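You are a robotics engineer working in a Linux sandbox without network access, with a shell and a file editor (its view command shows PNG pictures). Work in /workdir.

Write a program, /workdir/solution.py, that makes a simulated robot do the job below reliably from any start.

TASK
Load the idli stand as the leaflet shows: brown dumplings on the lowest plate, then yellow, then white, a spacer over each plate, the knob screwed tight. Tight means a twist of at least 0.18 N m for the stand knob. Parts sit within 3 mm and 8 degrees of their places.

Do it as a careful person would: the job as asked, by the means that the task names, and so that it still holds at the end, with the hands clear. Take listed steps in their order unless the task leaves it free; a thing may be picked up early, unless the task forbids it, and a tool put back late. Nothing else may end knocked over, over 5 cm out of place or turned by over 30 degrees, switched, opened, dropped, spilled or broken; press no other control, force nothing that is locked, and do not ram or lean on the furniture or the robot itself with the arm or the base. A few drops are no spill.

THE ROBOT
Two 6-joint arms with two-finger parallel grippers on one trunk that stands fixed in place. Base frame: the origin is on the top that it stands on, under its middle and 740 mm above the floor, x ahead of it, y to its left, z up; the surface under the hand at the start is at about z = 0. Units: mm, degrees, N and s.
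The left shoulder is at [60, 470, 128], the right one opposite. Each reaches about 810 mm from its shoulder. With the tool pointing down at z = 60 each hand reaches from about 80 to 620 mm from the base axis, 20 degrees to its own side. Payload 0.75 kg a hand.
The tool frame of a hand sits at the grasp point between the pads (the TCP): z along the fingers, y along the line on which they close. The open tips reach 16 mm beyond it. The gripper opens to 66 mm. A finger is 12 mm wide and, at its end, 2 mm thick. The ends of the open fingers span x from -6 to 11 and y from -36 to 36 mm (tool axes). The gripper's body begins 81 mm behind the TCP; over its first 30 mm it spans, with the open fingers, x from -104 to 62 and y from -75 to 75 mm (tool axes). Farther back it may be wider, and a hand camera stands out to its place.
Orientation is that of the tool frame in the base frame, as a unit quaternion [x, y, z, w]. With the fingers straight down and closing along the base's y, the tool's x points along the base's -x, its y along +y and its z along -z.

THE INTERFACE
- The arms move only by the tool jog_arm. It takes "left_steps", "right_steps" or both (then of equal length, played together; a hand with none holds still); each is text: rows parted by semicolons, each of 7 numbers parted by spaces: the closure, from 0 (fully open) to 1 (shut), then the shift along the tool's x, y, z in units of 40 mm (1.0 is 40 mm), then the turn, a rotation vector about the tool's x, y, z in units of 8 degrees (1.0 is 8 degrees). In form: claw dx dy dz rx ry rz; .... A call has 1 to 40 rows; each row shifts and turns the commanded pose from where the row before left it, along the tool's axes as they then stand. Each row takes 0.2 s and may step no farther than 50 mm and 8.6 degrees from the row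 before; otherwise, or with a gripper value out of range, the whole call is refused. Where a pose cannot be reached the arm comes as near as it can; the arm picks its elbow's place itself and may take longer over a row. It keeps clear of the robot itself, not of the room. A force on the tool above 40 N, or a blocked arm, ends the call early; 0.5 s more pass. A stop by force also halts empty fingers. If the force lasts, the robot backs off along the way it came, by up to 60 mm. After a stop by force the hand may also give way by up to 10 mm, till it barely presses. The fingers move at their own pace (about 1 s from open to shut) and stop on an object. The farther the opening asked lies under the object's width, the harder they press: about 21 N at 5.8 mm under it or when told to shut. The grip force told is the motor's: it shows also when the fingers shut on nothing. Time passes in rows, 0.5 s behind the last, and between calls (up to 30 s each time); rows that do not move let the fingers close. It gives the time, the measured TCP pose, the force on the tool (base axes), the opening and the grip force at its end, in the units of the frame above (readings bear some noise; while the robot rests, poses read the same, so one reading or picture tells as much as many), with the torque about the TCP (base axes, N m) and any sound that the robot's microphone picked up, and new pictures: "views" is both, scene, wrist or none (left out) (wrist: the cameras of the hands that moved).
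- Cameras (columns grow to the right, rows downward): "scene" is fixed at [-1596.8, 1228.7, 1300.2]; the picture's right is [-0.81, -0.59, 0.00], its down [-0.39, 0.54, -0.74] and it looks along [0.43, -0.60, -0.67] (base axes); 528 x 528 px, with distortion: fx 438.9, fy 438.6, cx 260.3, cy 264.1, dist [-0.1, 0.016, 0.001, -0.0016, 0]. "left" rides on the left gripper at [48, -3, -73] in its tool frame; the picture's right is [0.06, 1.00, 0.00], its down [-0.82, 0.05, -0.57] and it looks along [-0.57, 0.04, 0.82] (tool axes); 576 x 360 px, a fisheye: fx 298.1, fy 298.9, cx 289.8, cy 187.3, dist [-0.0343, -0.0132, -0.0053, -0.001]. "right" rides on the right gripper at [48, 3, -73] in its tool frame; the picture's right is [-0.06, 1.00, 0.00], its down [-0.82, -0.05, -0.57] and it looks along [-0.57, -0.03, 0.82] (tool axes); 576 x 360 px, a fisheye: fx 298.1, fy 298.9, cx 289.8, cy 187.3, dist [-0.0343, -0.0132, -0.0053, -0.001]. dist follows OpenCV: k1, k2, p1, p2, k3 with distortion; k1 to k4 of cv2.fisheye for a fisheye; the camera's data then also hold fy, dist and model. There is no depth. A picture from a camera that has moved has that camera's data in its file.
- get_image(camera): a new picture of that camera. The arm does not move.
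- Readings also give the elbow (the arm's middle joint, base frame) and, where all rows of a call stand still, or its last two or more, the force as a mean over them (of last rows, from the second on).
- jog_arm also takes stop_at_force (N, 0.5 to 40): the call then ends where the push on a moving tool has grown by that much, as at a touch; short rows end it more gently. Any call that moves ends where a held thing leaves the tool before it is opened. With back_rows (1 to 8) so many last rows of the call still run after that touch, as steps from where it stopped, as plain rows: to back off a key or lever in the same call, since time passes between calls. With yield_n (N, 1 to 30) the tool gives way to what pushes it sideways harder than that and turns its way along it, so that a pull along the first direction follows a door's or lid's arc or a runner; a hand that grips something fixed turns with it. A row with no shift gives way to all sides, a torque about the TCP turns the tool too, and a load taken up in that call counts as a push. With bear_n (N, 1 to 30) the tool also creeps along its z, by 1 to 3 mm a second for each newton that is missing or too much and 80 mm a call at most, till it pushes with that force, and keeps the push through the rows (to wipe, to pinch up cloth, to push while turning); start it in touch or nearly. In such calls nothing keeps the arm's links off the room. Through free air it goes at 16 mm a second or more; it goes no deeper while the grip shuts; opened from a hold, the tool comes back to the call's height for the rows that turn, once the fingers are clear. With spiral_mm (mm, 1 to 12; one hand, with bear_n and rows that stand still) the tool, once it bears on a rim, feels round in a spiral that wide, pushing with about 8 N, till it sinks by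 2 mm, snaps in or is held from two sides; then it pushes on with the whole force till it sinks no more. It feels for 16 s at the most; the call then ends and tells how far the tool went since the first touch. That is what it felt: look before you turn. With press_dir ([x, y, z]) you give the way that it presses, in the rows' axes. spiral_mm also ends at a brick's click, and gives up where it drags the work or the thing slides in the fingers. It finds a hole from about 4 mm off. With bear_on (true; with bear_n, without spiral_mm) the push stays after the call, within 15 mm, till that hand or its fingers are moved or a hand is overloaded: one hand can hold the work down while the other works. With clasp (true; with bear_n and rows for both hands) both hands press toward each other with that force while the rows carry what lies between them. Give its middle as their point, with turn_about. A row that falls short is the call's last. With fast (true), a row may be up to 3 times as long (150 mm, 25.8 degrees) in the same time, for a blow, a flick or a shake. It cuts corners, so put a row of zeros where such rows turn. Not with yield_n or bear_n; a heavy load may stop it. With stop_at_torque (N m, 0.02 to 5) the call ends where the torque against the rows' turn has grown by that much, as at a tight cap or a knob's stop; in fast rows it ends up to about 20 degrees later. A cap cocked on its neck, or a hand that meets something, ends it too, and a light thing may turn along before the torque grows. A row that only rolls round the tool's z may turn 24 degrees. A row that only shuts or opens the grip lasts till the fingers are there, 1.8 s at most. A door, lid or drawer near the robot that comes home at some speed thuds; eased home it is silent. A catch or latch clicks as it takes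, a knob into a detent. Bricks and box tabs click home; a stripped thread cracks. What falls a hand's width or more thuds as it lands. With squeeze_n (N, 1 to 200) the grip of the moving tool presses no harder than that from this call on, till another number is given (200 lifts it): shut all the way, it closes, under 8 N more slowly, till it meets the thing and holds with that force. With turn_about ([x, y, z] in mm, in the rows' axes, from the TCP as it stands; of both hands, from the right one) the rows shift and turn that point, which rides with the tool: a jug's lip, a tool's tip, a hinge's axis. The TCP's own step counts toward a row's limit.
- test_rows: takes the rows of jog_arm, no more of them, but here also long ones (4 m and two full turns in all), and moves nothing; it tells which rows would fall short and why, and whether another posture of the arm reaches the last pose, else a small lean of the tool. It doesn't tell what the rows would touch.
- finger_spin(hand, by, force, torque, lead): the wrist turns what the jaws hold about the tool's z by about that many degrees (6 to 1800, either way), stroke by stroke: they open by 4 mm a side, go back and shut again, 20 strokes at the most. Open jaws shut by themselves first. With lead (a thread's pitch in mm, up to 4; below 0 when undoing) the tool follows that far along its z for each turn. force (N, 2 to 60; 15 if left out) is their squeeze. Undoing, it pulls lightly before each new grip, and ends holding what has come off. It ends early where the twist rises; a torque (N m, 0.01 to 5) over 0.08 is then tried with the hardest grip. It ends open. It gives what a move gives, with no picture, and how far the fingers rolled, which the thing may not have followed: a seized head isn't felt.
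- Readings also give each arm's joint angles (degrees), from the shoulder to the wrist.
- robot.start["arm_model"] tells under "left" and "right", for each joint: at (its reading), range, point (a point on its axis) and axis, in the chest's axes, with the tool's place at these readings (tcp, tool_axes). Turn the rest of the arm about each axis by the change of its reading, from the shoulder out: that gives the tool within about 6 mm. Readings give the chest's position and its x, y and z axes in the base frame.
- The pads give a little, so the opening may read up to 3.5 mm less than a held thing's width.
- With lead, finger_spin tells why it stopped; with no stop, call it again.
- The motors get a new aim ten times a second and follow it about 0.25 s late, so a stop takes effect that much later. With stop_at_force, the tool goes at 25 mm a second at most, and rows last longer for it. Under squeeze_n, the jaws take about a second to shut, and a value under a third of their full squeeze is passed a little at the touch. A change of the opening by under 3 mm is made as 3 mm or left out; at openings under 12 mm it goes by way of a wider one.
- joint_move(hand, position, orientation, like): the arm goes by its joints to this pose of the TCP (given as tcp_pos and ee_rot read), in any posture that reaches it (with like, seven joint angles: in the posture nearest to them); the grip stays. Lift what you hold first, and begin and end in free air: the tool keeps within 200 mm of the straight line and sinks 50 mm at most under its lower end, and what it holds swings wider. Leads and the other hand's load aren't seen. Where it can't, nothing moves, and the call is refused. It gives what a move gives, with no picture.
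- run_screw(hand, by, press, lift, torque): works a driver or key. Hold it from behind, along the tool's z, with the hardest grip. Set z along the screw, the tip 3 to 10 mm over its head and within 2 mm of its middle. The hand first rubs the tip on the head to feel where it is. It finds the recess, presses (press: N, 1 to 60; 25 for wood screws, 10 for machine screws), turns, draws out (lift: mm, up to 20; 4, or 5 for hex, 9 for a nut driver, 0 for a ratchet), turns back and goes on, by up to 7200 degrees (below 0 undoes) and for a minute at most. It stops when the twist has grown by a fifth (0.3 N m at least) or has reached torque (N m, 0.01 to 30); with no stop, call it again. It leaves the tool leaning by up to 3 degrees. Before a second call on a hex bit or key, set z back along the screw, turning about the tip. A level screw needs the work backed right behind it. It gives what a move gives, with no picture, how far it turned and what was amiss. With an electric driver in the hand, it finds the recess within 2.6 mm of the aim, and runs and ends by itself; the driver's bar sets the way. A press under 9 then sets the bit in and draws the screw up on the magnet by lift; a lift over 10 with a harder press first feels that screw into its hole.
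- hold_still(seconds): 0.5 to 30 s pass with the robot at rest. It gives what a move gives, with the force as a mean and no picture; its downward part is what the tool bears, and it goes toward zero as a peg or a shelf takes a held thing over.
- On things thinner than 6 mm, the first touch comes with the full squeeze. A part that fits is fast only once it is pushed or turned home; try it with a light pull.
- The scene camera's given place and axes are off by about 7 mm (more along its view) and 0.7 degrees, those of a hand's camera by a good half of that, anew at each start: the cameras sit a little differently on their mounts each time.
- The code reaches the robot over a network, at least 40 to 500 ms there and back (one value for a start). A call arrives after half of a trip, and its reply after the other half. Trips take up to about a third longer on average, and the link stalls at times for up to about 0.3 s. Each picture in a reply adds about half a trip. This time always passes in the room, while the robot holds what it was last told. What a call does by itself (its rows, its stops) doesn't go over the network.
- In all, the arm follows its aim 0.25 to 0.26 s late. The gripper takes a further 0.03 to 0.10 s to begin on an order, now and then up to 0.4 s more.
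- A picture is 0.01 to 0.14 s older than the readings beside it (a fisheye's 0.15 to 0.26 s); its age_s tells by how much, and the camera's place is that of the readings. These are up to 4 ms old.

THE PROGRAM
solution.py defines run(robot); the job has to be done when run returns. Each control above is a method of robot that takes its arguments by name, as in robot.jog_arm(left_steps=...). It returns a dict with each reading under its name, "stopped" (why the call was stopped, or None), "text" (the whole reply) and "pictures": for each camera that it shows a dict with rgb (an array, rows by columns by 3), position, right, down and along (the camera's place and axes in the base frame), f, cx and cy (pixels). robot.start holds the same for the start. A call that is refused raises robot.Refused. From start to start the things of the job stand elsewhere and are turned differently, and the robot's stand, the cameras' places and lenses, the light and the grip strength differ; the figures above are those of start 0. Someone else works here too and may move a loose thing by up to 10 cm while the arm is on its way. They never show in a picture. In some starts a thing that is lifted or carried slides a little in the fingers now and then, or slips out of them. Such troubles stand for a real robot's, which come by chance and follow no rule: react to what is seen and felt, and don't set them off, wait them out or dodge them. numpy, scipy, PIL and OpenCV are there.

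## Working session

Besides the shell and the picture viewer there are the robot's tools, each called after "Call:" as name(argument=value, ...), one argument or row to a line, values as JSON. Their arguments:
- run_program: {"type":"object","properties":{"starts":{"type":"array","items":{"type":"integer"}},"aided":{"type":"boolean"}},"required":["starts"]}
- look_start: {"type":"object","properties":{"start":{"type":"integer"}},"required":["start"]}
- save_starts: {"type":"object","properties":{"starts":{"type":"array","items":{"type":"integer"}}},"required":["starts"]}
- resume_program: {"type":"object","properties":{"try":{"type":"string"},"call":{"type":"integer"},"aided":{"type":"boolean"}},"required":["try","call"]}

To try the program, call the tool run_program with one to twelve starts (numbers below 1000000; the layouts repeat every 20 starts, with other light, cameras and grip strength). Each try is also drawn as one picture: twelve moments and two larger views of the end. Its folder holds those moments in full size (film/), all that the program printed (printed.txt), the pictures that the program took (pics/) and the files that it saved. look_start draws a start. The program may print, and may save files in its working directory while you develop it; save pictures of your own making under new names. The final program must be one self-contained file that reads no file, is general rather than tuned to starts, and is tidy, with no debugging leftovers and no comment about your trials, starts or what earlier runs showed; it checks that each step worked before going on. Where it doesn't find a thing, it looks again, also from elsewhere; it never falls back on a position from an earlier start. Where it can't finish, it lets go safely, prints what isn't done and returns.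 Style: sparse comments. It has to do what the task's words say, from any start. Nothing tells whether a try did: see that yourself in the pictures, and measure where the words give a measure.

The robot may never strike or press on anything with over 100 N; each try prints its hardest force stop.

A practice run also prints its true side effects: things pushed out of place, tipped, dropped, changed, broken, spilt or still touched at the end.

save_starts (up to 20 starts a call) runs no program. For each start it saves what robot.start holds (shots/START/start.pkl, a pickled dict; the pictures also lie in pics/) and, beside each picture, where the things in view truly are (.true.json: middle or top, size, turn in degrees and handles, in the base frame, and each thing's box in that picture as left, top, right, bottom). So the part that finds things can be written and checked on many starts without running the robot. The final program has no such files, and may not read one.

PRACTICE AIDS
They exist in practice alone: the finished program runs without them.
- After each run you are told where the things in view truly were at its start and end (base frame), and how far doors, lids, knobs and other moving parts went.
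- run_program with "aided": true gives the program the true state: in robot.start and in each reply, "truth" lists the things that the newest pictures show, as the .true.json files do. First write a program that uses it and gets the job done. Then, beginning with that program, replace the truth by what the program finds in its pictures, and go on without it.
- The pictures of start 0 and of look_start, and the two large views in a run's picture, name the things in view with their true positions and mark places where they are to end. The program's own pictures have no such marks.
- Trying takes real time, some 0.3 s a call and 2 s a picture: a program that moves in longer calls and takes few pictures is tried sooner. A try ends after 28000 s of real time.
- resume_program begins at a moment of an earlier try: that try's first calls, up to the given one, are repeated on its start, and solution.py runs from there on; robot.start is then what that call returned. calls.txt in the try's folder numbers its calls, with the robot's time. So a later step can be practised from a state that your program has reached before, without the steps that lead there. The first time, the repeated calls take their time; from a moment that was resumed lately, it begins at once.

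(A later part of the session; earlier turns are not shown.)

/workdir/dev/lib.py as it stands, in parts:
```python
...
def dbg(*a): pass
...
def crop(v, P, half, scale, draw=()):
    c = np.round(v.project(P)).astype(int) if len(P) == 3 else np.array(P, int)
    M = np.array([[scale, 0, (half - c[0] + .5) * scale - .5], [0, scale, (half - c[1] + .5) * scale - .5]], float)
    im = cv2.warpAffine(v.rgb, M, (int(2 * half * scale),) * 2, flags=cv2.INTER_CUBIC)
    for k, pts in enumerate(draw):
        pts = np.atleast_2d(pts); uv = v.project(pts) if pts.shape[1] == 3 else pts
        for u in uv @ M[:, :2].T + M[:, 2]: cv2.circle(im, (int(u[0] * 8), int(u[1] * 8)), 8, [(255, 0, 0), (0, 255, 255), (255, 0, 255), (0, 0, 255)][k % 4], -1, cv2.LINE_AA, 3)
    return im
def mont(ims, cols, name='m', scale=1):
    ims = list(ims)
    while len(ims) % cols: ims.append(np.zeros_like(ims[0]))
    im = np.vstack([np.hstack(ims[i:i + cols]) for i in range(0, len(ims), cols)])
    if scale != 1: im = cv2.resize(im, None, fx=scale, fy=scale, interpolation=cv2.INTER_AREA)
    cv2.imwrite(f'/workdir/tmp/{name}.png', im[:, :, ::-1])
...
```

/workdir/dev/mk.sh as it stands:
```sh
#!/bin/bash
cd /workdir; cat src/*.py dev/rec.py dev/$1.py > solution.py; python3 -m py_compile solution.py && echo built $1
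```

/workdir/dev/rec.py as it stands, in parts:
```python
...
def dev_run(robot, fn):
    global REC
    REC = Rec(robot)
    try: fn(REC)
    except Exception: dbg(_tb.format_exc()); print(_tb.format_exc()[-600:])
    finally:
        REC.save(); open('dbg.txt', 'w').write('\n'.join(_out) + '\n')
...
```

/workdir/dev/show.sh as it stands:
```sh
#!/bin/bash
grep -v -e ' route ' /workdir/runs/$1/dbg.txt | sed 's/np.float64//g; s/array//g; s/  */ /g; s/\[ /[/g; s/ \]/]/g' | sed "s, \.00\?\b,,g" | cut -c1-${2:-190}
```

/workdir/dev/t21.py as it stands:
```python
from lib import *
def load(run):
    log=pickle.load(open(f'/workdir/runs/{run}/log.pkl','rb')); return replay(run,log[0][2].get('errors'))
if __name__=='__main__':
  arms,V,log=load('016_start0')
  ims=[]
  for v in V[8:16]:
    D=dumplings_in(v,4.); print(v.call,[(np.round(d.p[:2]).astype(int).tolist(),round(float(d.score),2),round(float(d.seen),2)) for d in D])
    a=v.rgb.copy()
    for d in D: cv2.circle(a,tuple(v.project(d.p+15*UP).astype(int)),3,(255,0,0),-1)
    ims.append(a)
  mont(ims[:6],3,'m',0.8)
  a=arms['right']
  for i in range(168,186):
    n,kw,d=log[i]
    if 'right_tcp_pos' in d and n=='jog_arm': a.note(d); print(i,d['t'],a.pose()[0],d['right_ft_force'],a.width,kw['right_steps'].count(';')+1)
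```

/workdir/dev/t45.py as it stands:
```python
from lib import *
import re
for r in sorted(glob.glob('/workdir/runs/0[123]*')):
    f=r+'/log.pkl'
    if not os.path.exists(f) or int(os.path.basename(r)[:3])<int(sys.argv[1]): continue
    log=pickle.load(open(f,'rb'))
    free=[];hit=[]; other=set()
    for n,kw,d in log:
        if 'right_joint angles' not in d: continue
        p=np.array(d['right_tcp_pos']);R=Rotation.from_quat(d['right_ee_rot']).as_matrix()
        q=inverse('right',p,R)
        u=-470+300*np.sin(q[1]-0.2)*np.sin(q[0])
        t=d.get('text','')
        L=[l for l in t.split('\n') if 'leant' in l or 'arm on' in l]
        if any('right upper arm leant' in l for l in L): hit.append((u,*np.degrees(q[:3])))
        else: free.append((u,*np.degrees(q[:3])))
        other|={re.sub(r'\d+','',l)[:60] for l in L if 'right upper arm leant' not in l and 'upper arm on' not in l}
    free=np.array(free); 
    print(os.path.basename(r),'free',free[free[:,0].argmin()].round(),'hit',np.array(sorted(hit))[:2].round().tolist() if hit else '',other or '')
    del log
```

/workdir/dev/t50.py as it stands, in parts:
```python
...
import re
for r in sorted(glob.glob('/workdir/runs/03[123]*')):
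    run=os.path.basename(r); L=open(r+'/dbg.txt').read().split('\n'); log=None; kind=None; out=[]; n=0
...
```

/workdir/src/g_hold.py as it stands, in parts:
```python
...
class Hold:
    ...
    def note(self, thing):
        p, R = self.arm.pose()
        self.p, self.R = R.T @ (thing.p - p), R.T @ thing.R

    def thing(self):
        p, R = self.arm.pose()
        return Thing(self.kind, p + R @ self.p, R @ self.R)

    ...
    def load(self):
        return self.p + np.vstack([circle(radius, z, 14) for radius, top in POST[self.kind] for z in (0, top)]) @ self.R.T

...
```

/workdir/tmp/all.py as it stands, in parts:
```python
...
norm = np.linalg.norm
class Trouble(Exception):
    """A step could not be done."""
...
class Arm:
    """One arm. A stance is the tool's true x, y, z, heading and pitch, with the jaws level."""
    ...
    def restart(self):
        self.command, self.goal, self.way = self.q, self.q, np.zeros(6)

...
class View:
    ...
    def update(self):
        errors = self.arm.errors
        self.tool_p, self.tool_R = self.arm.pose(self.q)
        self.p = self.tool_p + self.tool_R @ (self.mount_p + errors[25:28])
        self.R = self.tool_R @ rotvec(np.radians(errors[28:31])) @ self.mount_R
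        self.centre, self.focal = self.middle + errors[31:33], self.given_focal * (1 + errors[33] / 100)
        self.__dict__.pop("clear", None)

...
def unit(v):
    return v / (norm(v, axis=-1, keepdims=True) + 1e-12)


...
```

```bash
cd /workdir; grep -B3 -H "HALT.*left the tool" runs/*/dbg.txt | grep -v route | sed 's/  */ /g' | cut -c1-150; grep -l "left the tool" runs/*/printed.txt; grep -c " shut " runs/03*/dbg.txt runs/028*/dbg.txt | awk -F: '{s+=$2} END{print s}'; python3 - <<'P'
import pickle,glob
for run,c in (('033_start106',427),):
    log=pickle.load(open(f'/workdir/runs/{run}/log.pkl','rb'))
    print(log[c][2]['text'][:900]); print(log[c-1][2]['left_tcp_pos'], log[c][1]['left_steps'].count(';')+1)
P
```

```text
runs/017_start0/dbg.txt- 85 140.9 shut 18.00 [-0.09 0.21 0.18]
runs/017_start0/dbg.txt- 88 144.0 inhand plate [-0.15 0.02 -0.18] [-0.11 -0.47 -0.17] 0.63 0.63 T(-1.0 -0.4 -0.3 y-0 t0)
runs/017_start0/dbg.txt: 89 147.3 HALT stopped in row 6 (left hand): the held thing left the tool; the commanded pose is now the measured one []
--
runs/031_start112/dbg.txt-283 392.0 refind plate [0.97 1.08 0. ] 0.68 0.87 T(-0.8 -1.7 0.0 y-0 t0)
runs/031_start112/dbg.txt-285 394.7 settled 1
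runs/031_start112/dbg.txt-286 395.9 shut 17.60 [ 1.72 -0.93 0.07]
runs/031_start112/dbg.txt:287 398.0 HALT stopped in row 5 (left hand): the held thing left the tool; the commanded pose is now the measured one []
--
runs/033_start106/dbg.txt-424 558.6 refind plate [0.91 0.3 0. ] 0.74 0.80 T(-0.7 -0.2 0.0 y-0 t0)
runs/033_start106/dbg.txt-425 560.5 settled 0
runs/033_start106/dbg.txt-426 561.7 shut 17.90 [-0.59 -0.77 -0.49]
runs/033_start106/dbg.txt:427 563.9 HALT stopped in row 5 (left hand): the held thing left the tool; the commanded pose is now the measured one []
runs/017_start0/printed.txt
runs/031_start112/printed.txt
runs/033_start106/printed.txt
502
t: 563.9
left_tcp_pos: [250.4, 360.5, 79.8]
left_ee_rot: [0.945, 0.057, -0.316, 0.063]
left_ft_force: [-1.2, -0.4, -0.2]
left_moment: [0.06, -0.07, 0.0]
left_gripper_width: 0.0
left_grasp_force: 16.9
left_joint angles: [14.2, 4.3, 0.0, 123.7, 17.3, 86.1, -165.4]
left_elbow: [139.1, 450.0, 422.9]
right_tcp_pos: [206.2, -181.9, 433.9]
right_ee_rot: [-0.5, 0.852, 0.095, 0.124]
right_ft_force: [-1.3, -0.5, -1.1]
right_moment: [0.03, -0.01, -0.02]
right_gripper_width: 65.8
right_grasp_force: 0.1
right_joint angles: [62.0, -5.5, 0.0, 55.8, 2.0, 111.8, 2.1]
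right_elbow: [74.0, -443.2, 432.1]
left joints allow a turn about the tool's z of: [10.0, -340.0]
chest position: [-0.1, 0.1, 128.2]
chest axes: [[1.0, 0.0, 0.0], [0.0, 1.0, 0.0], [0.0, 0.0, 1.0]]
stopped in row 5 (left hand): the held thing left the tool; the commanded pose is now the measured one
[251.0, 360.6, 34.8] 5
```

```bash
cd /workdir/dev; cat > t51.py <<'P'
from t21 import *
for r in sorted(glob.glob('/workdir/runs/03[123]*')):
    run=os.path.basename(r); L=open(r+'/dbg.txt').read().split('\n'); log=pickle.load(open(r+'/log.pkl','rb')); kind=None; out=[]
    for i,l in enumerate(L):
        w=l.split()
        if len(w)>4 and w[2]=='choose': kind=w[4]; pitch=w[-1]
        if len(w)>3 and w[2]=='shut' and kind=='plate':
            c=int(w[0]); d=log[c][2]; e=log[c+1][2]
            sl=[]
            for m in L[i+1:i+9]:
                if 'inhand plate' in m and len(sl)<2:
                    a=m.replace('[',' ').replace(']',' ').split(); sl.append('%.1f/%.0f'%(norm([float(x) for x in a[4:7]]),norm([float(x) for x in a[7:10]])))
            out.append('p%s w%.1f>%.1f F%.0f %s'%(pitch,d['left_gripper_width'],e['left_gripper_width'],d['left_grasp_force'],' '.join(sl)))
    print(run[-3:],' | '.join(out))
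P
python3 t51.py
```

```text
100 p33 w17.2>17.2 F30 0.4/1 0.6/0 | p38 w18.2>18.2 F30 0.3/0 0.3/0 | p42 w17.2>17.2 F30 1.1/0 0.9/0
101 p42 w17.2>17.2 F21 1.6/1 0.5/0 | p42 w18.3>18.3 F21 0.8/0 0.3/0 | p42 w17.4>17.4 F21 0.2/0 0.6/0
102 p33 w18.1>18.1 F33 0.8/0 0.2/0 | p33 w18.1>18.1 F33 0.9/0 0.6/0 | p42 w18.1>18.1 F33 0.2/0 0.2/0
104 p33 w18.0>18.0 F23 1.7/0 1.2/10 | p33 w18.0>18.0 F23 0.7/0 1.5/10 | p42 w17.6>17.2 F23 1.2/5 0.3/1
105 p33 w17.2>17.2 F21 0.6/1 0.7/0 | p33 w18.2>18.2 F21 0.6/0 0.8/12 | p42 w17.2>17.2 F21 1.2/0 0.9/0
112 p42 w18.5>18.5 F22 1.2/0 0.3/0 | p33 w17.6>0.0 F22  | p33 w18.2>18.2 F22 0.2/0 0.4/0 | p42 w17.9>17.9 F22 1.5/0 0.5/7
103 p33 w18.2>18.2 F33 0.9/1 0.3/0 | p33 w17.0>17.0 F33 1.9/0 0.3/0 | p42 w17.9>17.9 F33 0.7/1 0.4/1
106 p33 w18.1>18.1 F33 1.1/0 0.3/0 | p33 w18.1>18.1 F33 0.3/0 0.2/4 | p42 w17.1>17.1 F33 0.7/1 0.2/0
109 p33 w17.6>17.6 F33 0.3/1 0.4/0 | p33 w17.9>17.9 F33 0.4/0 0.3/0 | p42 w17.2>17.2 F33 0.7/0 0.1/0
110 p42 w18.2>18.2 F33 1.1/1 0.8/1 | p38 w17.5>17.5 F33 0.9/0 0.6/0 | p42 w17.5>17.5 F33 0.8/3 0.4/0
111 p33 w18.0>18.0 F33 0.6/0 0.4/0 | p42 w17.4>17.4 F33 0.7/1 0.3/3 | p42 w17.1>17.1 F33 0.7/1 0.2/0
113 p33 w18.2>18.2 F33 0.4/0 0.6/1 | p42 w18.2>18.2 F33 1.6/1 0.4/1 | p42 w17.7>17.7 F33 0.4/1 0.7/1
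106 p33 w18.2>18.2 F33 0.1/0 0.4/1 | p33 w17.1>17.1 F33 0.6/0 0.2/0 | p38 w17.9>0.0 F33  | p38 w17.1>17.1 F33 0.6/1 0.5/1
110 p42 w18.2>18.2 F33 1.0/1 0.4/0 | p38 w17.5>17.5 F33 0.6/1 0.4/0 | p42 w17.5>17.5 F33 0.6/3 0.5/0
113 p33 w18.2>18.2 F33 0.6/0 0.3/0 | p42 w17.0>17.0 F32 1.0/0 5.4/1 | p42 w17.7>17.7 F33 0.4/0 0.6/0
114 p33 w17.3>17.3 F33 0.6/1 0.8/1 | p33 w18.0>18.0 F33 0.7/0 0.3/0 | p42 w18.0>18.0 F33 0.3/0 0.4/0
116 p42 w18.2>18.2 F33 1.4/1 0.3/0 | p38 w17.5>17.5 F32 1.1/1 0.4/3 | p42 w17.8>17.8 F33 0.7/1 0.5/0
117 p38 w17.0>17.0 F33 0.6/1 0.4/0
```

```bash
cd /workdir/dev; cat > x6.py <<'P'
_send = Arm.send
INJ = dict(hold=None, rows=0, count={}, plan={}, due=None)
def _inject(self, commands, **options):
    hold = self.hold
    if hold and self.closure == 1 and not options and hold.kind != 'stand':
        if INJ['hold'] is not hold:
            n = INJ['count'][hold.kind] = INJ['count'].get(hold.kind, 0) + 1
            INJ.update(hold=hold, rows=0, due=INJ['plan'].get((hold.kind, n)))
        if INJ['due'] is not None and len(commands) > 3:
            k = max(INJ['due'] - INJ['rows'], 1)
            INJ['rows'] += len(commands)
            if k <= min(len(commands), 36):
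                k = min(k, len(commands) - 2); INJ['due'] = None
                steps = self.steps(np.vstack([self.command, commands[:k + 2]]))
                o = 1 - (self.width + 9) / 66.1
                rows = [(1 if i < k else o, *s) for i, s in enumerate(steps)] + [(o,) + (0,) * 6] * 2 + [(1,) + (0,) * 6]
                self.note(self.robot.jog_arm(**{self.side + '_steps': '; '.join(' '.join('%.5f' % v for v in r) for r in rows)}))
                self.note(self.robot.hold_still(seconds=0.5)); self.restart()
                dbg('INJECT', hold.kind, hold.thing().p)
                raise Trouble('injected drop')
    return _send(self, commands, **options)
Arm.send = _inject
def _plan(robot):
    dice = np.random.default_rng(int(abs(sum(robot.start['left_ft_force'][:2]) * 100)) + int(abs(robot.start['right_tcp_pos'][0] * 10)) + SALT)
    for kind, most in (('plate', 3), ('dumpling', 5), ('dumpling', 11), ('spacer', 3), ('knob', 1)):
        INJ['plan'][(kind, int(dice.integers(1, most + 1)))] = int(dice.integers(4, 30))
    dbg('PLAN', INJ['plan'])
SALT = 0
_run = run
_print = print
def print(*a):
    if not str(a[0]).startswith(('Setback', 'The plate sl', 'The dumpling sl', 'The spacer sl', 'The knob sl')): _print(*a)
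def run(robot): dev_run(robot, lambda r: (_plan(r), _run(r)))
P
./mk.sh x6
```

```text
built x6
```

Call:
run_program(
  starts=[117,118,119,115],
  aided=true,
)

```text
start 117: the program ran to its end; ended at 1636 s after 1143 calls; force stops 0; side effects: none; picture: runs/034_start117/film.png
truly, at the start (base frame, mm): idli stand middle [340.0, -48.0, 92.0], turned -89.0 degrees; idli plate middle [253.0, 175.0, 18.0], turned -89.0 degrees; brass spacer middle [425.0, -183.0, 15.0], turned -90.0 degrees; brown dumpling middle [218.0, -200.0, 23.0], turned -90.0 degrees; brown dumpling middle [287.0, -275.0, 23.0], turned -90.0 degrees; brown dumpling middle [356.0, -350.0, 23.0], turned -90.0 degrees; idli plate middle [249.0, 339.0, 18.0], turned -89.0 degrees; brass spacer middle [425.0, -238.0, 15.0], turned -90.0 degrees; yellow dumpling middle [287.0, -200.0, 23.0], turned -90.0 degrees; yellow dumpling middle [356.0, -275.0, 23.0], turned -90.0 degrees; yellow dumpling middle [218.0, -350.0, 23.0], turned -90.0 degrees; idli plate middle [393.0, 260.0, 18.0], turned -89.0 degrees; brass spacer middle [425.0, -293.0, 15.0], turned -90.0 degrees; white dumpling middle [356.0, -200.0, 23.0], turned -90.0 degrees; white dumpling middle [218.0, -275.0, 23.0], turned -90.0 degrees; white dumpling middle [287.0, -350.0, 23.0], turned -90.0 degrees
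truly, at the end (base frame, mm): idli stand middle [306.0, -66.0, 92.0], turned -108.0 degrees; idli plate middle [306.0, -66.0, 134.0], turned -22.0 degrees; brown dumpling middle [280.0, -36.0, 41.0], turned -45.0 degrees; idli plate middle [307.0, -66.0, 84.0], turned -81.0 degrees; yellow dumpling middle [321.0, -29.0, 92.0], turned 131.0 degrees; idli plate middle [306.0, -66.0, 34.0], turned -20.0 degrees; brass spacer middle [306.0, -66.0, 159.0], turned -118.0 degrees; white dumpling middle [348.0, -59.0, 142.0], turned -80.0 degrees; white dumpling middle [281.0, -34.0, 141.0], turned -170.0 degrees; white dumpling middle [291.0, -104.0, 141.0], turned -69.0 degrees; stand knob middle [306.0, -66.0, 181.0], turned -142.0 degrees; blue tray middle [320.0, -275.0, 7.0], turned -90.0 degrees; green tray middle [321.0, 259.0, 7.0], turned -89.0 degrees
The stand is loaded and its knob is tight.

start 118: the program ran to its end; ended at 957 s after 621 calls; force stops 0; side effects: none; picture: runs/034_start118/film.png
truly, at the start (base frame, mm): idli stand middle [281.0, -51.0, 92.0], turned -108.0 degrees; idli plate middle [250.0, 165.0, 18.0], turned -89.0 degrees; brass spacer middle [416.0, -207.0, 15.0], turned -89.0 degrees; brown dumpling middle [209.0, -229.0, 23.0], turned -89.0 degrees; brown dumpling middle [280.0, -303.0, 23.0], turned -89.0 degrees; brown dumpling middle [351.0, -376.0, 23.0], turned -89.0 degrees; idli plate middle [246.0, 329.0, 18.0], turned -89.0 degrees; brass spacer middle [417.0, -262.0, 15.0], turned -89.0 degrees; yellow dumpling middle [278.0, -228.0, 23.0], turned -89.0 degrees; yellow dumpling middle [349.0, -301.0, 23.0], turned -89.0 degrees; yellow dumpling middle [213.0, -379.0, 23.0], turned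 -89.0 degrees; idli plate middle [390.0, 250.0, 18.0], turned -89.0 degrees; brass spacer middle [419.0, -317.0, 15.0], turned -89.0 degrees; white dumpling middle [347.0, -226.0, 23.0], turned -89.0 degrees; white dumpling middle [211.0, -304.0, 23.0], turned -89.0 degrees; white dumpling middle [282.0, -378.0, 23.0], turned -89.0 degrees
truly, at the end (base frame, mm): idli stand middle [283.0, -55.0, 92.0], turned -108.0 degrees; idli plate middle [283.0, -55.0, 34.0], turned -1.0 degrees; brown dumpling middle [247.0, -34.0, 42.0], turned -32.0 degrees; idli plate middle [246.0, 329.0, 18.0], turned -89.0 degrees; brass spacer middle [417.0, -262.0, 15.0], turned -89.0 degrees; yellow dumpling middle [284.0, -299.0, 18.0], turned 98.0 degrees; yellow dumpling middle [287.0, -13.0, 91.0], turned 174.0 degrees; yellow dumpling middle [317.0, -77.0, 91.0], turned -119.0 degrees; idli plate middle [283.0, -55.0, 84.0], turned -63.0 degrees; brass spacer middle [419.0, -317.0, 15.0], turned -89.0 degrees; white dumpling middle [347.0, -226.0, 23.0], turned -89.0 degrees; white dumpling middle [211.0, -304.0, 23.0], turned -89.0 degrees; white dumpling middle [282.0, -378.0, 23.0], turned -89.0 degrees; stand knob middle [420.0, -382.0, 16.0], turned -89.0 degrees; blue tray middle [313.0, -302.0, 7.0], turned -89.0 degrees; green tray middle [319.0, 249.0, 7.0], turned -89.0 degrees
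Not done: yellow, spacer, plate, white, white, white, spacer, knob, tightening the knob, the last check.

start 119: the program ran to its end; ended at 2188 s after 1335 calls; force stops 0; side effects: none; picture: runs/034_start119/film.png
truly, at the start (base frame, mm): idli stand middle [333.0, -114.0, 92.0], turned -91.0 degrees; idli plate middle [253.0, 111.0, 18.0], turned -89.0 degrees; brass spacer middle [423.0, -253.0, 15.0], turned -92.0 degrees; brown dumpling middle [215.0, -264.0, 23.0], turned -92.0 degrees; brown dumpling middle [282.0, -341.0, 23.0], turned -92.0 degrees; brown dumpling middle [349.0, -418.0, 23.0], turned -92.0 degrees; idli plate middle [250.0, 275.0, 18.0], turned -89.0 degrees; brass spacer middle [421.0, -308.0, 15.0], turned -92.0 degrees; yellow dumpling middle [284.0, -266.0, 23.0], turned -92.0 degrees; yellow dumpling middle [351.0, -343.0, 23.0], turned -92.0 degrees; yellow dumpling middle [211.0, -414.0, 23.0], turned -92.0 degrees; idli plate middle [393.0, 194.0, 18.0], turned -89.0 degrees; brass spacer middle [420.0, -363.0, 15.0], turned -92.0 degrees; white dumpling middle [353.0, -268.0, 23.0], turned -92.0 degrees; white dumpling middle [213.0, -339.0, 23.0], turned -92.0 degrees; white dumpling middle [280.0, -416.0, 23.0], turned -92.0 degrees
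truly, at the end (base frame, mm): idli plate middle [333.0, -120.0, 34.0], turned -24.0 degrees; brown dumpling middle [312.0, -86.0, 41.0], turned -13.0 degrees; brown dumpling middle [318.0, -157.0, 41.0], turned 164.0 degrees; idli plate middle [332.0, -120.0, 134.0], turned -24.0 degrees; yellow dumpling middle [349.0, -81.0, 91.0], turned 134.0 degrees; yellow dumpling middle [358.0, -152.0, 91.0], turned 1.0 degrees; idli plate middle [333.0, -120.0, 84.0], turned 157.0 degrees; brass spacer middle [332.0, -120.0, 159.0], turned -168.0 degrees; white dumpling middle [373.0, -116.0, 141.0], turned -34.0 degrees; white dumpling middle [307.0, -87.0, 141.0], turned -171.0 degrees; white dumpling middle [315.0, -156.0, 141.0], turned -56.0 degrees; stand knob middle [333.0, -120.0, 181.0], turned -29.0 degrees; blue tray middle [315.0, -342.0, 7.0], turned -92.0 degrees; green tray middle [322.0, 194.0, 7.0], turned -89.0 degrees; leaflet middle [577.0, -83.0, 133.0], turned -89.0 degrees; yellow tray middle [155.0, 690.0, 18.0], turned -90.0 degrees
The stand is loaded and its knob is tight.

start 115: the program ran to its end; ended at 2325 s after 1301 calls; force stops 0; side effects: none; picture: runs/034_start115/film.png
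truly, at the start (base frame, mm): idli stand middle [380.0, -63.0, 92.0], turned -90.0 degrees; idli plate middle [299.0, 113.0, 18.0], turned -90.0 degrees; brown dumpling middle [268.0, -250.0, 23.0], turned -90.0 degrees; brown dumpling middle [337.0, -325.0, 23.0], turned -90.0 degrees; brown dumpling middle [406.0, -400.0, 23.0], turned -90.0 degrees; idli plate middle [299.0, 277.0, 18.0], turned -90.0 degrees; brass spacer middle [475.0, -288.0, 15.0], turned -90.0 degrees; yellow dumpling middle [337.0, -250.0, 23.0], turned -90.0 degrees; yellow dumpling middle [406.0, -325.0, 23.0], turned -90.0 degrees; yellow dumpling middle [268.0, -400.0, 23.0], turned -90.0 degrees; idli plate middle [441.0, 195.0, 18.0], turned -90.0 degrees; brass spacer middle [475.0, -343.0, 15.0], turned -90.0 degrees; white dumpling middle [406.0, -250.0, 23.0], turned -90.0 degrees; white dumpling middle [268.0, -325.0, 23.0], turned -90.0 degrees; white dumpling middle [337.0, -400.0, 23.0], turned -90.0 degrees; stand knob middle [475.0, -408.0, 16.0], turned -90.0 degrees
truly, at the end (base frame, mm): idli stand middle [349.0, -100.0, 92.0], turned 143.0 degrees; idli plate middle [350.0, -100.0, 34.0], turned -135.0 degrees; brown dumpling middle [340.0, -139.0, 41.0], turned 167.0 degrees; brown dumpling middle [320.0, -71.0, 41.0], turned 138.0 degrees; idli plate middle [349.0, -100.0, 134.0], turned -136.0 degrees; yellow dumpling middle [378.0, -129.0, 91.0], turned 18.0 degrees; yellow dumpling middle [359.0, -60.0, 91.0], turned 163.0 degrees; idli plate middle [349.0, -100.0, 84.0], turned 165.0 degrees; brass spacer middle [349.0, -100.0, 159.0], turned 112.0 degrees; white dumpling middle [337.0, -139.0, 141.0], turned 125.0 degrees; white dumpling middle [389.0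, -89.0, 141.0], turned 77.0 degrees; white dumpling middle [321.0, -70.0, 141.0], turned -169.0 degrees; stand knob middle [349.0, -100.0, 181.0], turned 68.0 degrees; blue tray middle [370.0, -325.0, 7.0], turned -90.0 degrees; green tray middle [370.0, 195.0, 7.0], turned -90.0 degrees; yellow tray middle [205.0, 690.0, 18.0], turned -90.0 degrees
The stand is loaded and its knob is tight.
```

```bash
cd /workdir/dev; cat > ev.sh <<'P'
#!/bin/bash
./show.sh $1 ${2:-170} | grep -E "INJECT|SETBACK|examine|stand up|HALT|no view|Traceback|Error|poor|draw short" | awk '{k=$3 $4 $5 $6 $7 $8; if(k==last && $3=="SETBACK"){n++} else {if(n) print "   x" n; n=0; print}; last=k} END{if(n) print "   x" n}'
P
chmod +x ev.sh; for s in 117 118; do echo == $s; ./ev.sh 034_start$s; done; python3 t45.py 34
```

```text
== 117
 91 132.5 INJECT plate [288.32 65.34 157.34]
 91 132.5 SETBACK injected drop 
107 154.7 examine plate [286.53 75.9 4.] 3 [282.81 77.27 -2.56] -2.56 6.46 -207.24 9 [0. 0. 0.] T(1.1 -0.8 13.7 y-1 t13)
123 181.1 SETBACK the plate is not where it was 
136 202.0 examine plate [282.81 77.27 -2.56] 3 [283.38 78.08 -1.6] -1.60 3.59 -207.52 9 [0. 0. 0.] T(1.1 -1.0 12.6 y-1 t13)
152 233.3 SETBACK the plate is not where it was 
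154 236.6 draw short 12 [37.44 40. 40. 40. 40. 40. 40. 40. 40. 40. 33.65 21.46 9.02 -3.71 -16.73]
166 261.0 examine plate [394.06 257.34 4.] 3
178 276.9 examine plate [338.1 192.45 4.] 3 [338.08 192.45 4.06] 4.06 0.21 -140.99 12 [0. 0. 0.] T(-0.6 0.2 -0.1 y-0 t0)
515 738.1 INJECT dumpling [272.33 -88.26 75.]
515 738.1 SETBACK injected drop 
538 772.3 examine dumpling [282.6 -276.28 5.65] 3 [282.17 -277.22 4.62] 4.62 0.00 20.00 0.88 [4.95 0.21 -0.86] T(-0.3 0.2 -0.3 t0)
613 860.5 SETBACK the plate is not where it was 
626 880.7 examine plate [283.38 78.08 -1.6] 3 [288.97 78.38 5.06] 5.06 7.47 14.71 8 [0. 0. 0.] T(-0.8 -0.5 0.1 y1 t8)
793 1089.8 INJECT spacer [307.25 -68.5 149.74]
793 1089.8 SETBACK injected drop 
814 1123.8 examine spacer [422.14 -185.11 6.71] 3 [422.07 -185.76 3.8] 3.80 0.00 23.79 0.96 [4.1 0.2 -0.61] T(-0.2 -0.6 0.2 t0)
863 1183.5 INJECT knob [307.69 -90.72 201.44]
863 1183.5 SETBACK injected drop 
884 1211.3 examine knob [395.2 -226.94 3.5] 3 [401. -233.94 19.49] 4.70 90.00 -240.99 0.78 [4.22 0.02 -0.09] T(0.0 -0.2 0.5 t90)
884 1211.3 stand up knob 90.00 -240.99 43.20 -60.00 0 [282.14 -351.97 4.] -65.00 0
913 1257.7 examine knob [288.95 -364.64 23.14] 3 [286.76 -367.05 19.37] 4.59 90.00 -245.97 0.84 [4.15 0.02 -0.11] T?
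913 1257.7 stand up knob 90.00 -245.97 27.33 -65.00 52 [282.14 -351.97 4.] 25.00 -38
944 1305.9 examine knob [283.14 -351.27 7.81] 3 [282.24 -351.9 5.11] 5.11 0.00 0.18 0.85 [4.22 0.03 -0.09] T?
== 118
 73 115.5 INJECT plate [276.55 79.98 156.94]
 73 115.5 SETBACK injected drop 
 89 138.1 examine plate [273.83 92.98 4.] 3 [274.1 93.68 12.] 12.00 8.26 32.57 12 [0. 0. 0.] T(0.2 0.1 0.1 y1 t9)
298 452.2 INJECT dumpling [237.11 -110.75 135.98]
298 452.2 SETBACK injected drop 
314 476.1 examine dumpling [206.69 -158.52 7.8] 3 [217.14 -162.6 27.92] 2.28 128.00 -194.33 0.79 [5.07 0.19 -0.82] T(6.2 3.4 -2.4 t128)
364 551.4 stand up dumpling 128.00 -194.33 38.80 65.00 0 [285.92 -300.09 4.] -40.00 0
394 599.6 examine dumpling [279.04 -308.44 32.18] 3 [279.35 -292.5 29.79] 4.16 128.00 -49.25 0.85 [5.14 0.17 -0.8] T(-0.3 0.3 -0.3 t128)
394 599.6 stand up dumpling 128.00 -49.25 44.62 -50.00 0 [285.92 -300.09 4.] 40.00 0
421 642.3 examine dumpling [277.51 -306.7 32.63] 3 [294.15 -305.73 31.1] 5.47 128.00 -216.62 0.77 [5.07 0.18 -0.8] T(7.3 0.6 -1.6 t128)
421 642.3 stand up dumpling 128.00 -216.62 44.35 145.00 -20 [285.92 -300.09 4.] 40.00 -20
448 683.5 examine dumpling [277.42 -306.18 32.24] 3 [283.27 -291.08 30.05] 4.41 128.00 -67.23 0.83 [5.09 0.18 -0.79] T(-0.3 0.4 -0.5 t128)
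448 683.5 stand up dumpling 128.00 -67.23 44.68 -65.00 -20 [285.92 -300.09 4.] 40.00 -20
459 708.6 INJECT dumpling [275.76 -304.97 62.21]
459 708.6 SETBACK injected drop 
477 735.5 examine dumpling [284.64 -300.16 7.8] 3 [274.48 -300.94 30.42] 4.79 128.00 -1.30 0.86 [5.11 0.18 -0.8] T(0.4 1.0 -0.9 t128)
477 735.5 stand up dumpling 128.00 -1.30 46.11 0.00 -20 [285.92 -300.09 4.] 40.00 -20
505 775.8 examine dumpling [278.07 -307.53 31.13] 3 [295.13 -308.15 30.4] 4.76 128.00 -216.29 0.76 [5.1 0.18 -0.81] T(6.4 1.1 -0.9 t128)
505 775.8 stand up dumpling 128.00 -216.29 44.26 145.00 0 [285.92 -300.09 4.] 40.00 0
535 820.3 examine dumpling [278.94 -307.58 30.55] 3 [280.18 -293.25 29.65] 4.02 128.00 -60.43 0.83 [5.09 0.17 -0.8] T(0.2 0.7 -0.1 t128)
535 820.3 stand up dumpling 128.00 -60.43 44.79 -60.00 -20 [285.92 -300.09 4.] 40.00 -20
563 864.8 examine dumpling [278.35 -307.4 31.34] 3 [294.01 -307.8 30.57] 4.94 128.00 -223.31 0.74 [5.1 0.18 -0.8] T(6.3 0.4 -1.1 t128)
563 864.8 stand up dumpling 128.00 -223.31 44.46 135.00 0 [285.92 -300.09 4.] 40.00 0
592 907.4 examine dumpling [278.13 -307.43 32.33] 3 [280.76 -292.71 29.9] 4.27 128.00 -52.85 0.84 [5.15 0.17 -0.79] T(-0.0 0.1 -0.4 t128)
592 907.4 stand up dumpling 128.00 -52.85 44.75 -55.00 -20 [285.92 -300.09 4.] 40.00 -20
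619 951.6 examine dumpling [278.27 -307.01 32.04] 3 [275.15 -300.39 31.44] 5.80 128.00 5.26 0.87 [5.11 0.18 -0.8] T(-0.2 2.7 -1.9 t128)
034_start115 free [-552.   69.   -6.  103.] hit  
034_start117 free [-544.   62.   -5.   68.] hit  
034_start118 free [-548.   64.   -5.   72.] hit  
034_start119 free [-552.   71.   -5.  102.] hit  
```

```bash
cd /workdir/dev; cat > t52.py <<'P'
from t21 import *
arms,V,log=load('034_start118')
ims=[]
for c,p in ((314,(207,-159,18)),(394,(286,-300,18)),(421,(286,-300,18)),(505,(286,-300,18))):
    vs=[v for v in V if v.call<=c][-3:]
    for v in vs: ims.append(crop(v,np.array(p,float),42,3))
    print([(t['centre'],t['yaw'],t['tilt']) for t in vs[-1].truth if 'dumpl' in t['name'] and t['tilt']>30], [np.round(unit(p-v.p),2) for v in vs])
mont(ims,6)
P
python3 t52.py; for s in 119 115; do echo == $s; ./ev.sh 034_start$s; done
```

```text
[([204.0, -158.0, 14.0], 115.0, 128)] [array([ 0.15,  0.18, -0.97]), array([ 0.35, -0.03, -0.94]), array([-0.15,  0.53, -0.84])]
[([283.0, -306.0, 18.0], 12.0, 128)] [array([ 0.18,  0.14, -0.97]), array([ 0.43, -0.12, -0.89]), array([-0.03,  0.54, -0.84])]
[([284.0, -299.0, 18.0], 98.0, 128)] [array([ 0.17,  0.16, -0.97]), array([ 0.44, -0.09, -0.89]), array([-0.07,  0.54, -0.84])]
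[([284.0, -301.0, 18.0], 107.0, 128)] [array([ 0.18,  0.15, -0.97]), array([ 0.43, -0.1 , -0.9 ]), array([-0.06,  0.54, -0.84])]
== 119
149 236.2 INJECT dumpling [274.92 -231.09 88.01]
149 236.2 SETBACK injected drop 
167 264.4 examine dumpling [237.21 -250.01 7.8] 3 [237.66 -250.15 4.82] 4.82 0.00 20.43 0.96 [4.75 0.32 -0.25] T(1.2 0.4 -0.5 t0)
198 313.4 SETBACK the dumpling is not where it was 
211 334.1 examine dumpling [280.03 -340.64 4.] 3
225 361.9 examine dumpling [228.41 -295.73 7.8] 3 [228.62 -296.16 4.3] 4.30 0.00 22.13 0.97 [4.71 0.31 -0.24] T(0.3 0.4 -0.0 t0)
237 385.5 INJECT dumpling [207.21 -142.23 52.39]
237 385.5 SETBACK injected drop 
275 450.3 examine dumpling [212.35 -175.22 7.8] 3
296 486.8 no view right [140. -332.65 10.] -39.62 -8 270
303 498.2 SETBACK a dumpling is not to be found 
339 555.5 examine dumpling [213.61 -179.27 7.8] 3
355 587.0 examine dumpling [306.6 -108.5 28.8] 3
377 623.5 examine dumpling [275.27 -110.27 28.8] 3
397 657.1 examine dumpling [340.43 -176.87 28.8] 3
397 657.1 SETBACK a dumpling is not to be found 
415 686.6 examine dumpling [216.26 -173.33 7.8] 3
425 707.6 no view right [281.88 232.13 21.8] -68.84 12 190
428 710.5 examine dumpling [281.88 232.13 7.8] 2
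450 745.8 examine dumpling [346.05 -175.45 28.8] 3
462 767.2 no view right [257.53 227.67 21.8] -57.78 12 190
465 770.1 examine dumpling [257.53 227.67 7.8] 2
484 799.2 examine dumpling [276.32 -109.72 28.8] 3
493 814.8 SETBACK a dumpling is not to be found 
550 913.8 examine dumpling [207.21 -175.75 7.8] 3
559 929.1 SETBACK a dumpling is not to be found 
590 983.3 examine dumpling [208.6 -175. 7.8] 3
614 1025.3 no view right [140. -366.27 10.] -43.70 -8 270
621 1036.8 SETBACK a dumpling is not to be found 
658 1097.8 examine dumpling [214.68 -178.9 7.8] 3 [210.31 -170.97 0.08] 0.08 0.00 22.45 0.56 [4.66 0.31 -0.24] T(0.4 0.9 0.2 t0)
662 1103.9 poor [0. 0.63 0.] 0.42 T(0.4 0.3 0.2 t0)
1087 1742.3 INJECT spacer [331.75 -115.62 187.6]
1087 1742.3 SETBACK injected drop 
1123 1789.2 INJECT knob [333.63 -116.26 178.49]
1123 1789.2 SETBACK injected drop 
1132 1803.7 draw short 6 [14.62 25.15 33.96 25.75 18.35 11.75 5.92 0.81 -3.59 -7.32 -10.4 -12.86 -14.72 -16.01 -16.73]
1146 1830.8 examine knob [212.65 -263. 6.53] 3 [212.85 -262.69 4.87] 4.87 0.00 1.72 0.84 [4.46 0.06 -0.06] T(1.1 -0.1 -0.4 t0)
== 115
 90 163.1 INJECT plate [307.52 90.3 77.47]
 90 163.1 SETBACK injected drop 
106 191.8 examine plate [302.89 102.99 4.] 3 [302.81 102.3 3.8] 3.80 0.17 -134.03 12 [0. 0. 0.] T(0.2 0.6 0.2 y0 t0)
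182 319.2 INJECT dumpling [386.53 -175.92 108.17]
182 319.2 SETBACK injected drop 
217 383.1 examine dumpling [339.26 -155.17 28.8] 3
247 438.6 examine dumpling [362.57 -186.43 7.8] 3
256 455.2 SETBACK a dumpling is not to be found 
291 517.4 examine dumpling [297.6 -85.78 28.8] 3
323 578.4 SETBACK a dumpling is not to be found 
385 705.4 examine dumpling [362.12 -187.56 7.8] 3
391 715.7 SETBACK a dumpling is not to be found 
448 820.9 examine dumpling [361.09 -187.65 7.8] 3
457 837.8 SETBACK a dumpling is not to be found 
495 909.4 examine dumpling [369.94 -186.33 7.8] 3 [369.89 -181.51 1.68] 1.68 0.00 21.94 0.58 [4.58 0.26 -0.19] T(-0.2 1.3 -1.4 t0)
505 927.0 poor [-0.23 0.16 0.] 0.48 T(0.0 1.1 -1.4 t0)
599 1100.3 INJECT dumpling [369.91 -266.71 54.14]
599 1100.3 SETBACK injected drop 
615 1128.4 examine dumpling [371.89 -274.68 7.8] 3 [374.37 -275.89 4.39] 4.39 0.00 -0.91 0.98 [4.63 0.27 -0.2] T(0.2 0.7 -0.1 t0)
972 1728.4 INJECT spacer [474.34 -343.66 45.89]
972 1728.4 SETBACK injected drop 
988 1758.8 examine spacer [475.07 -342.95 4.5] 3 [473.78 -342.86 3.69] 3.69 0.00 24.19 0.91 [4.17 0.17 -0.53] T(-0.3 0.6 0.3 t0)
1033 1829.6 INJECT knob [475.77 -406.56 47.13]
1033 1829.6 SETBACK injected drop 
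1049 1860.2 examine knob [475.72 -412.81 3.5] 3 [475.68 -410.98 4.46] 4.46 0.00 24.04 0.74 [4.26 0.05 -0.04] T(-0.3 -0.3 0.0 t0)
```

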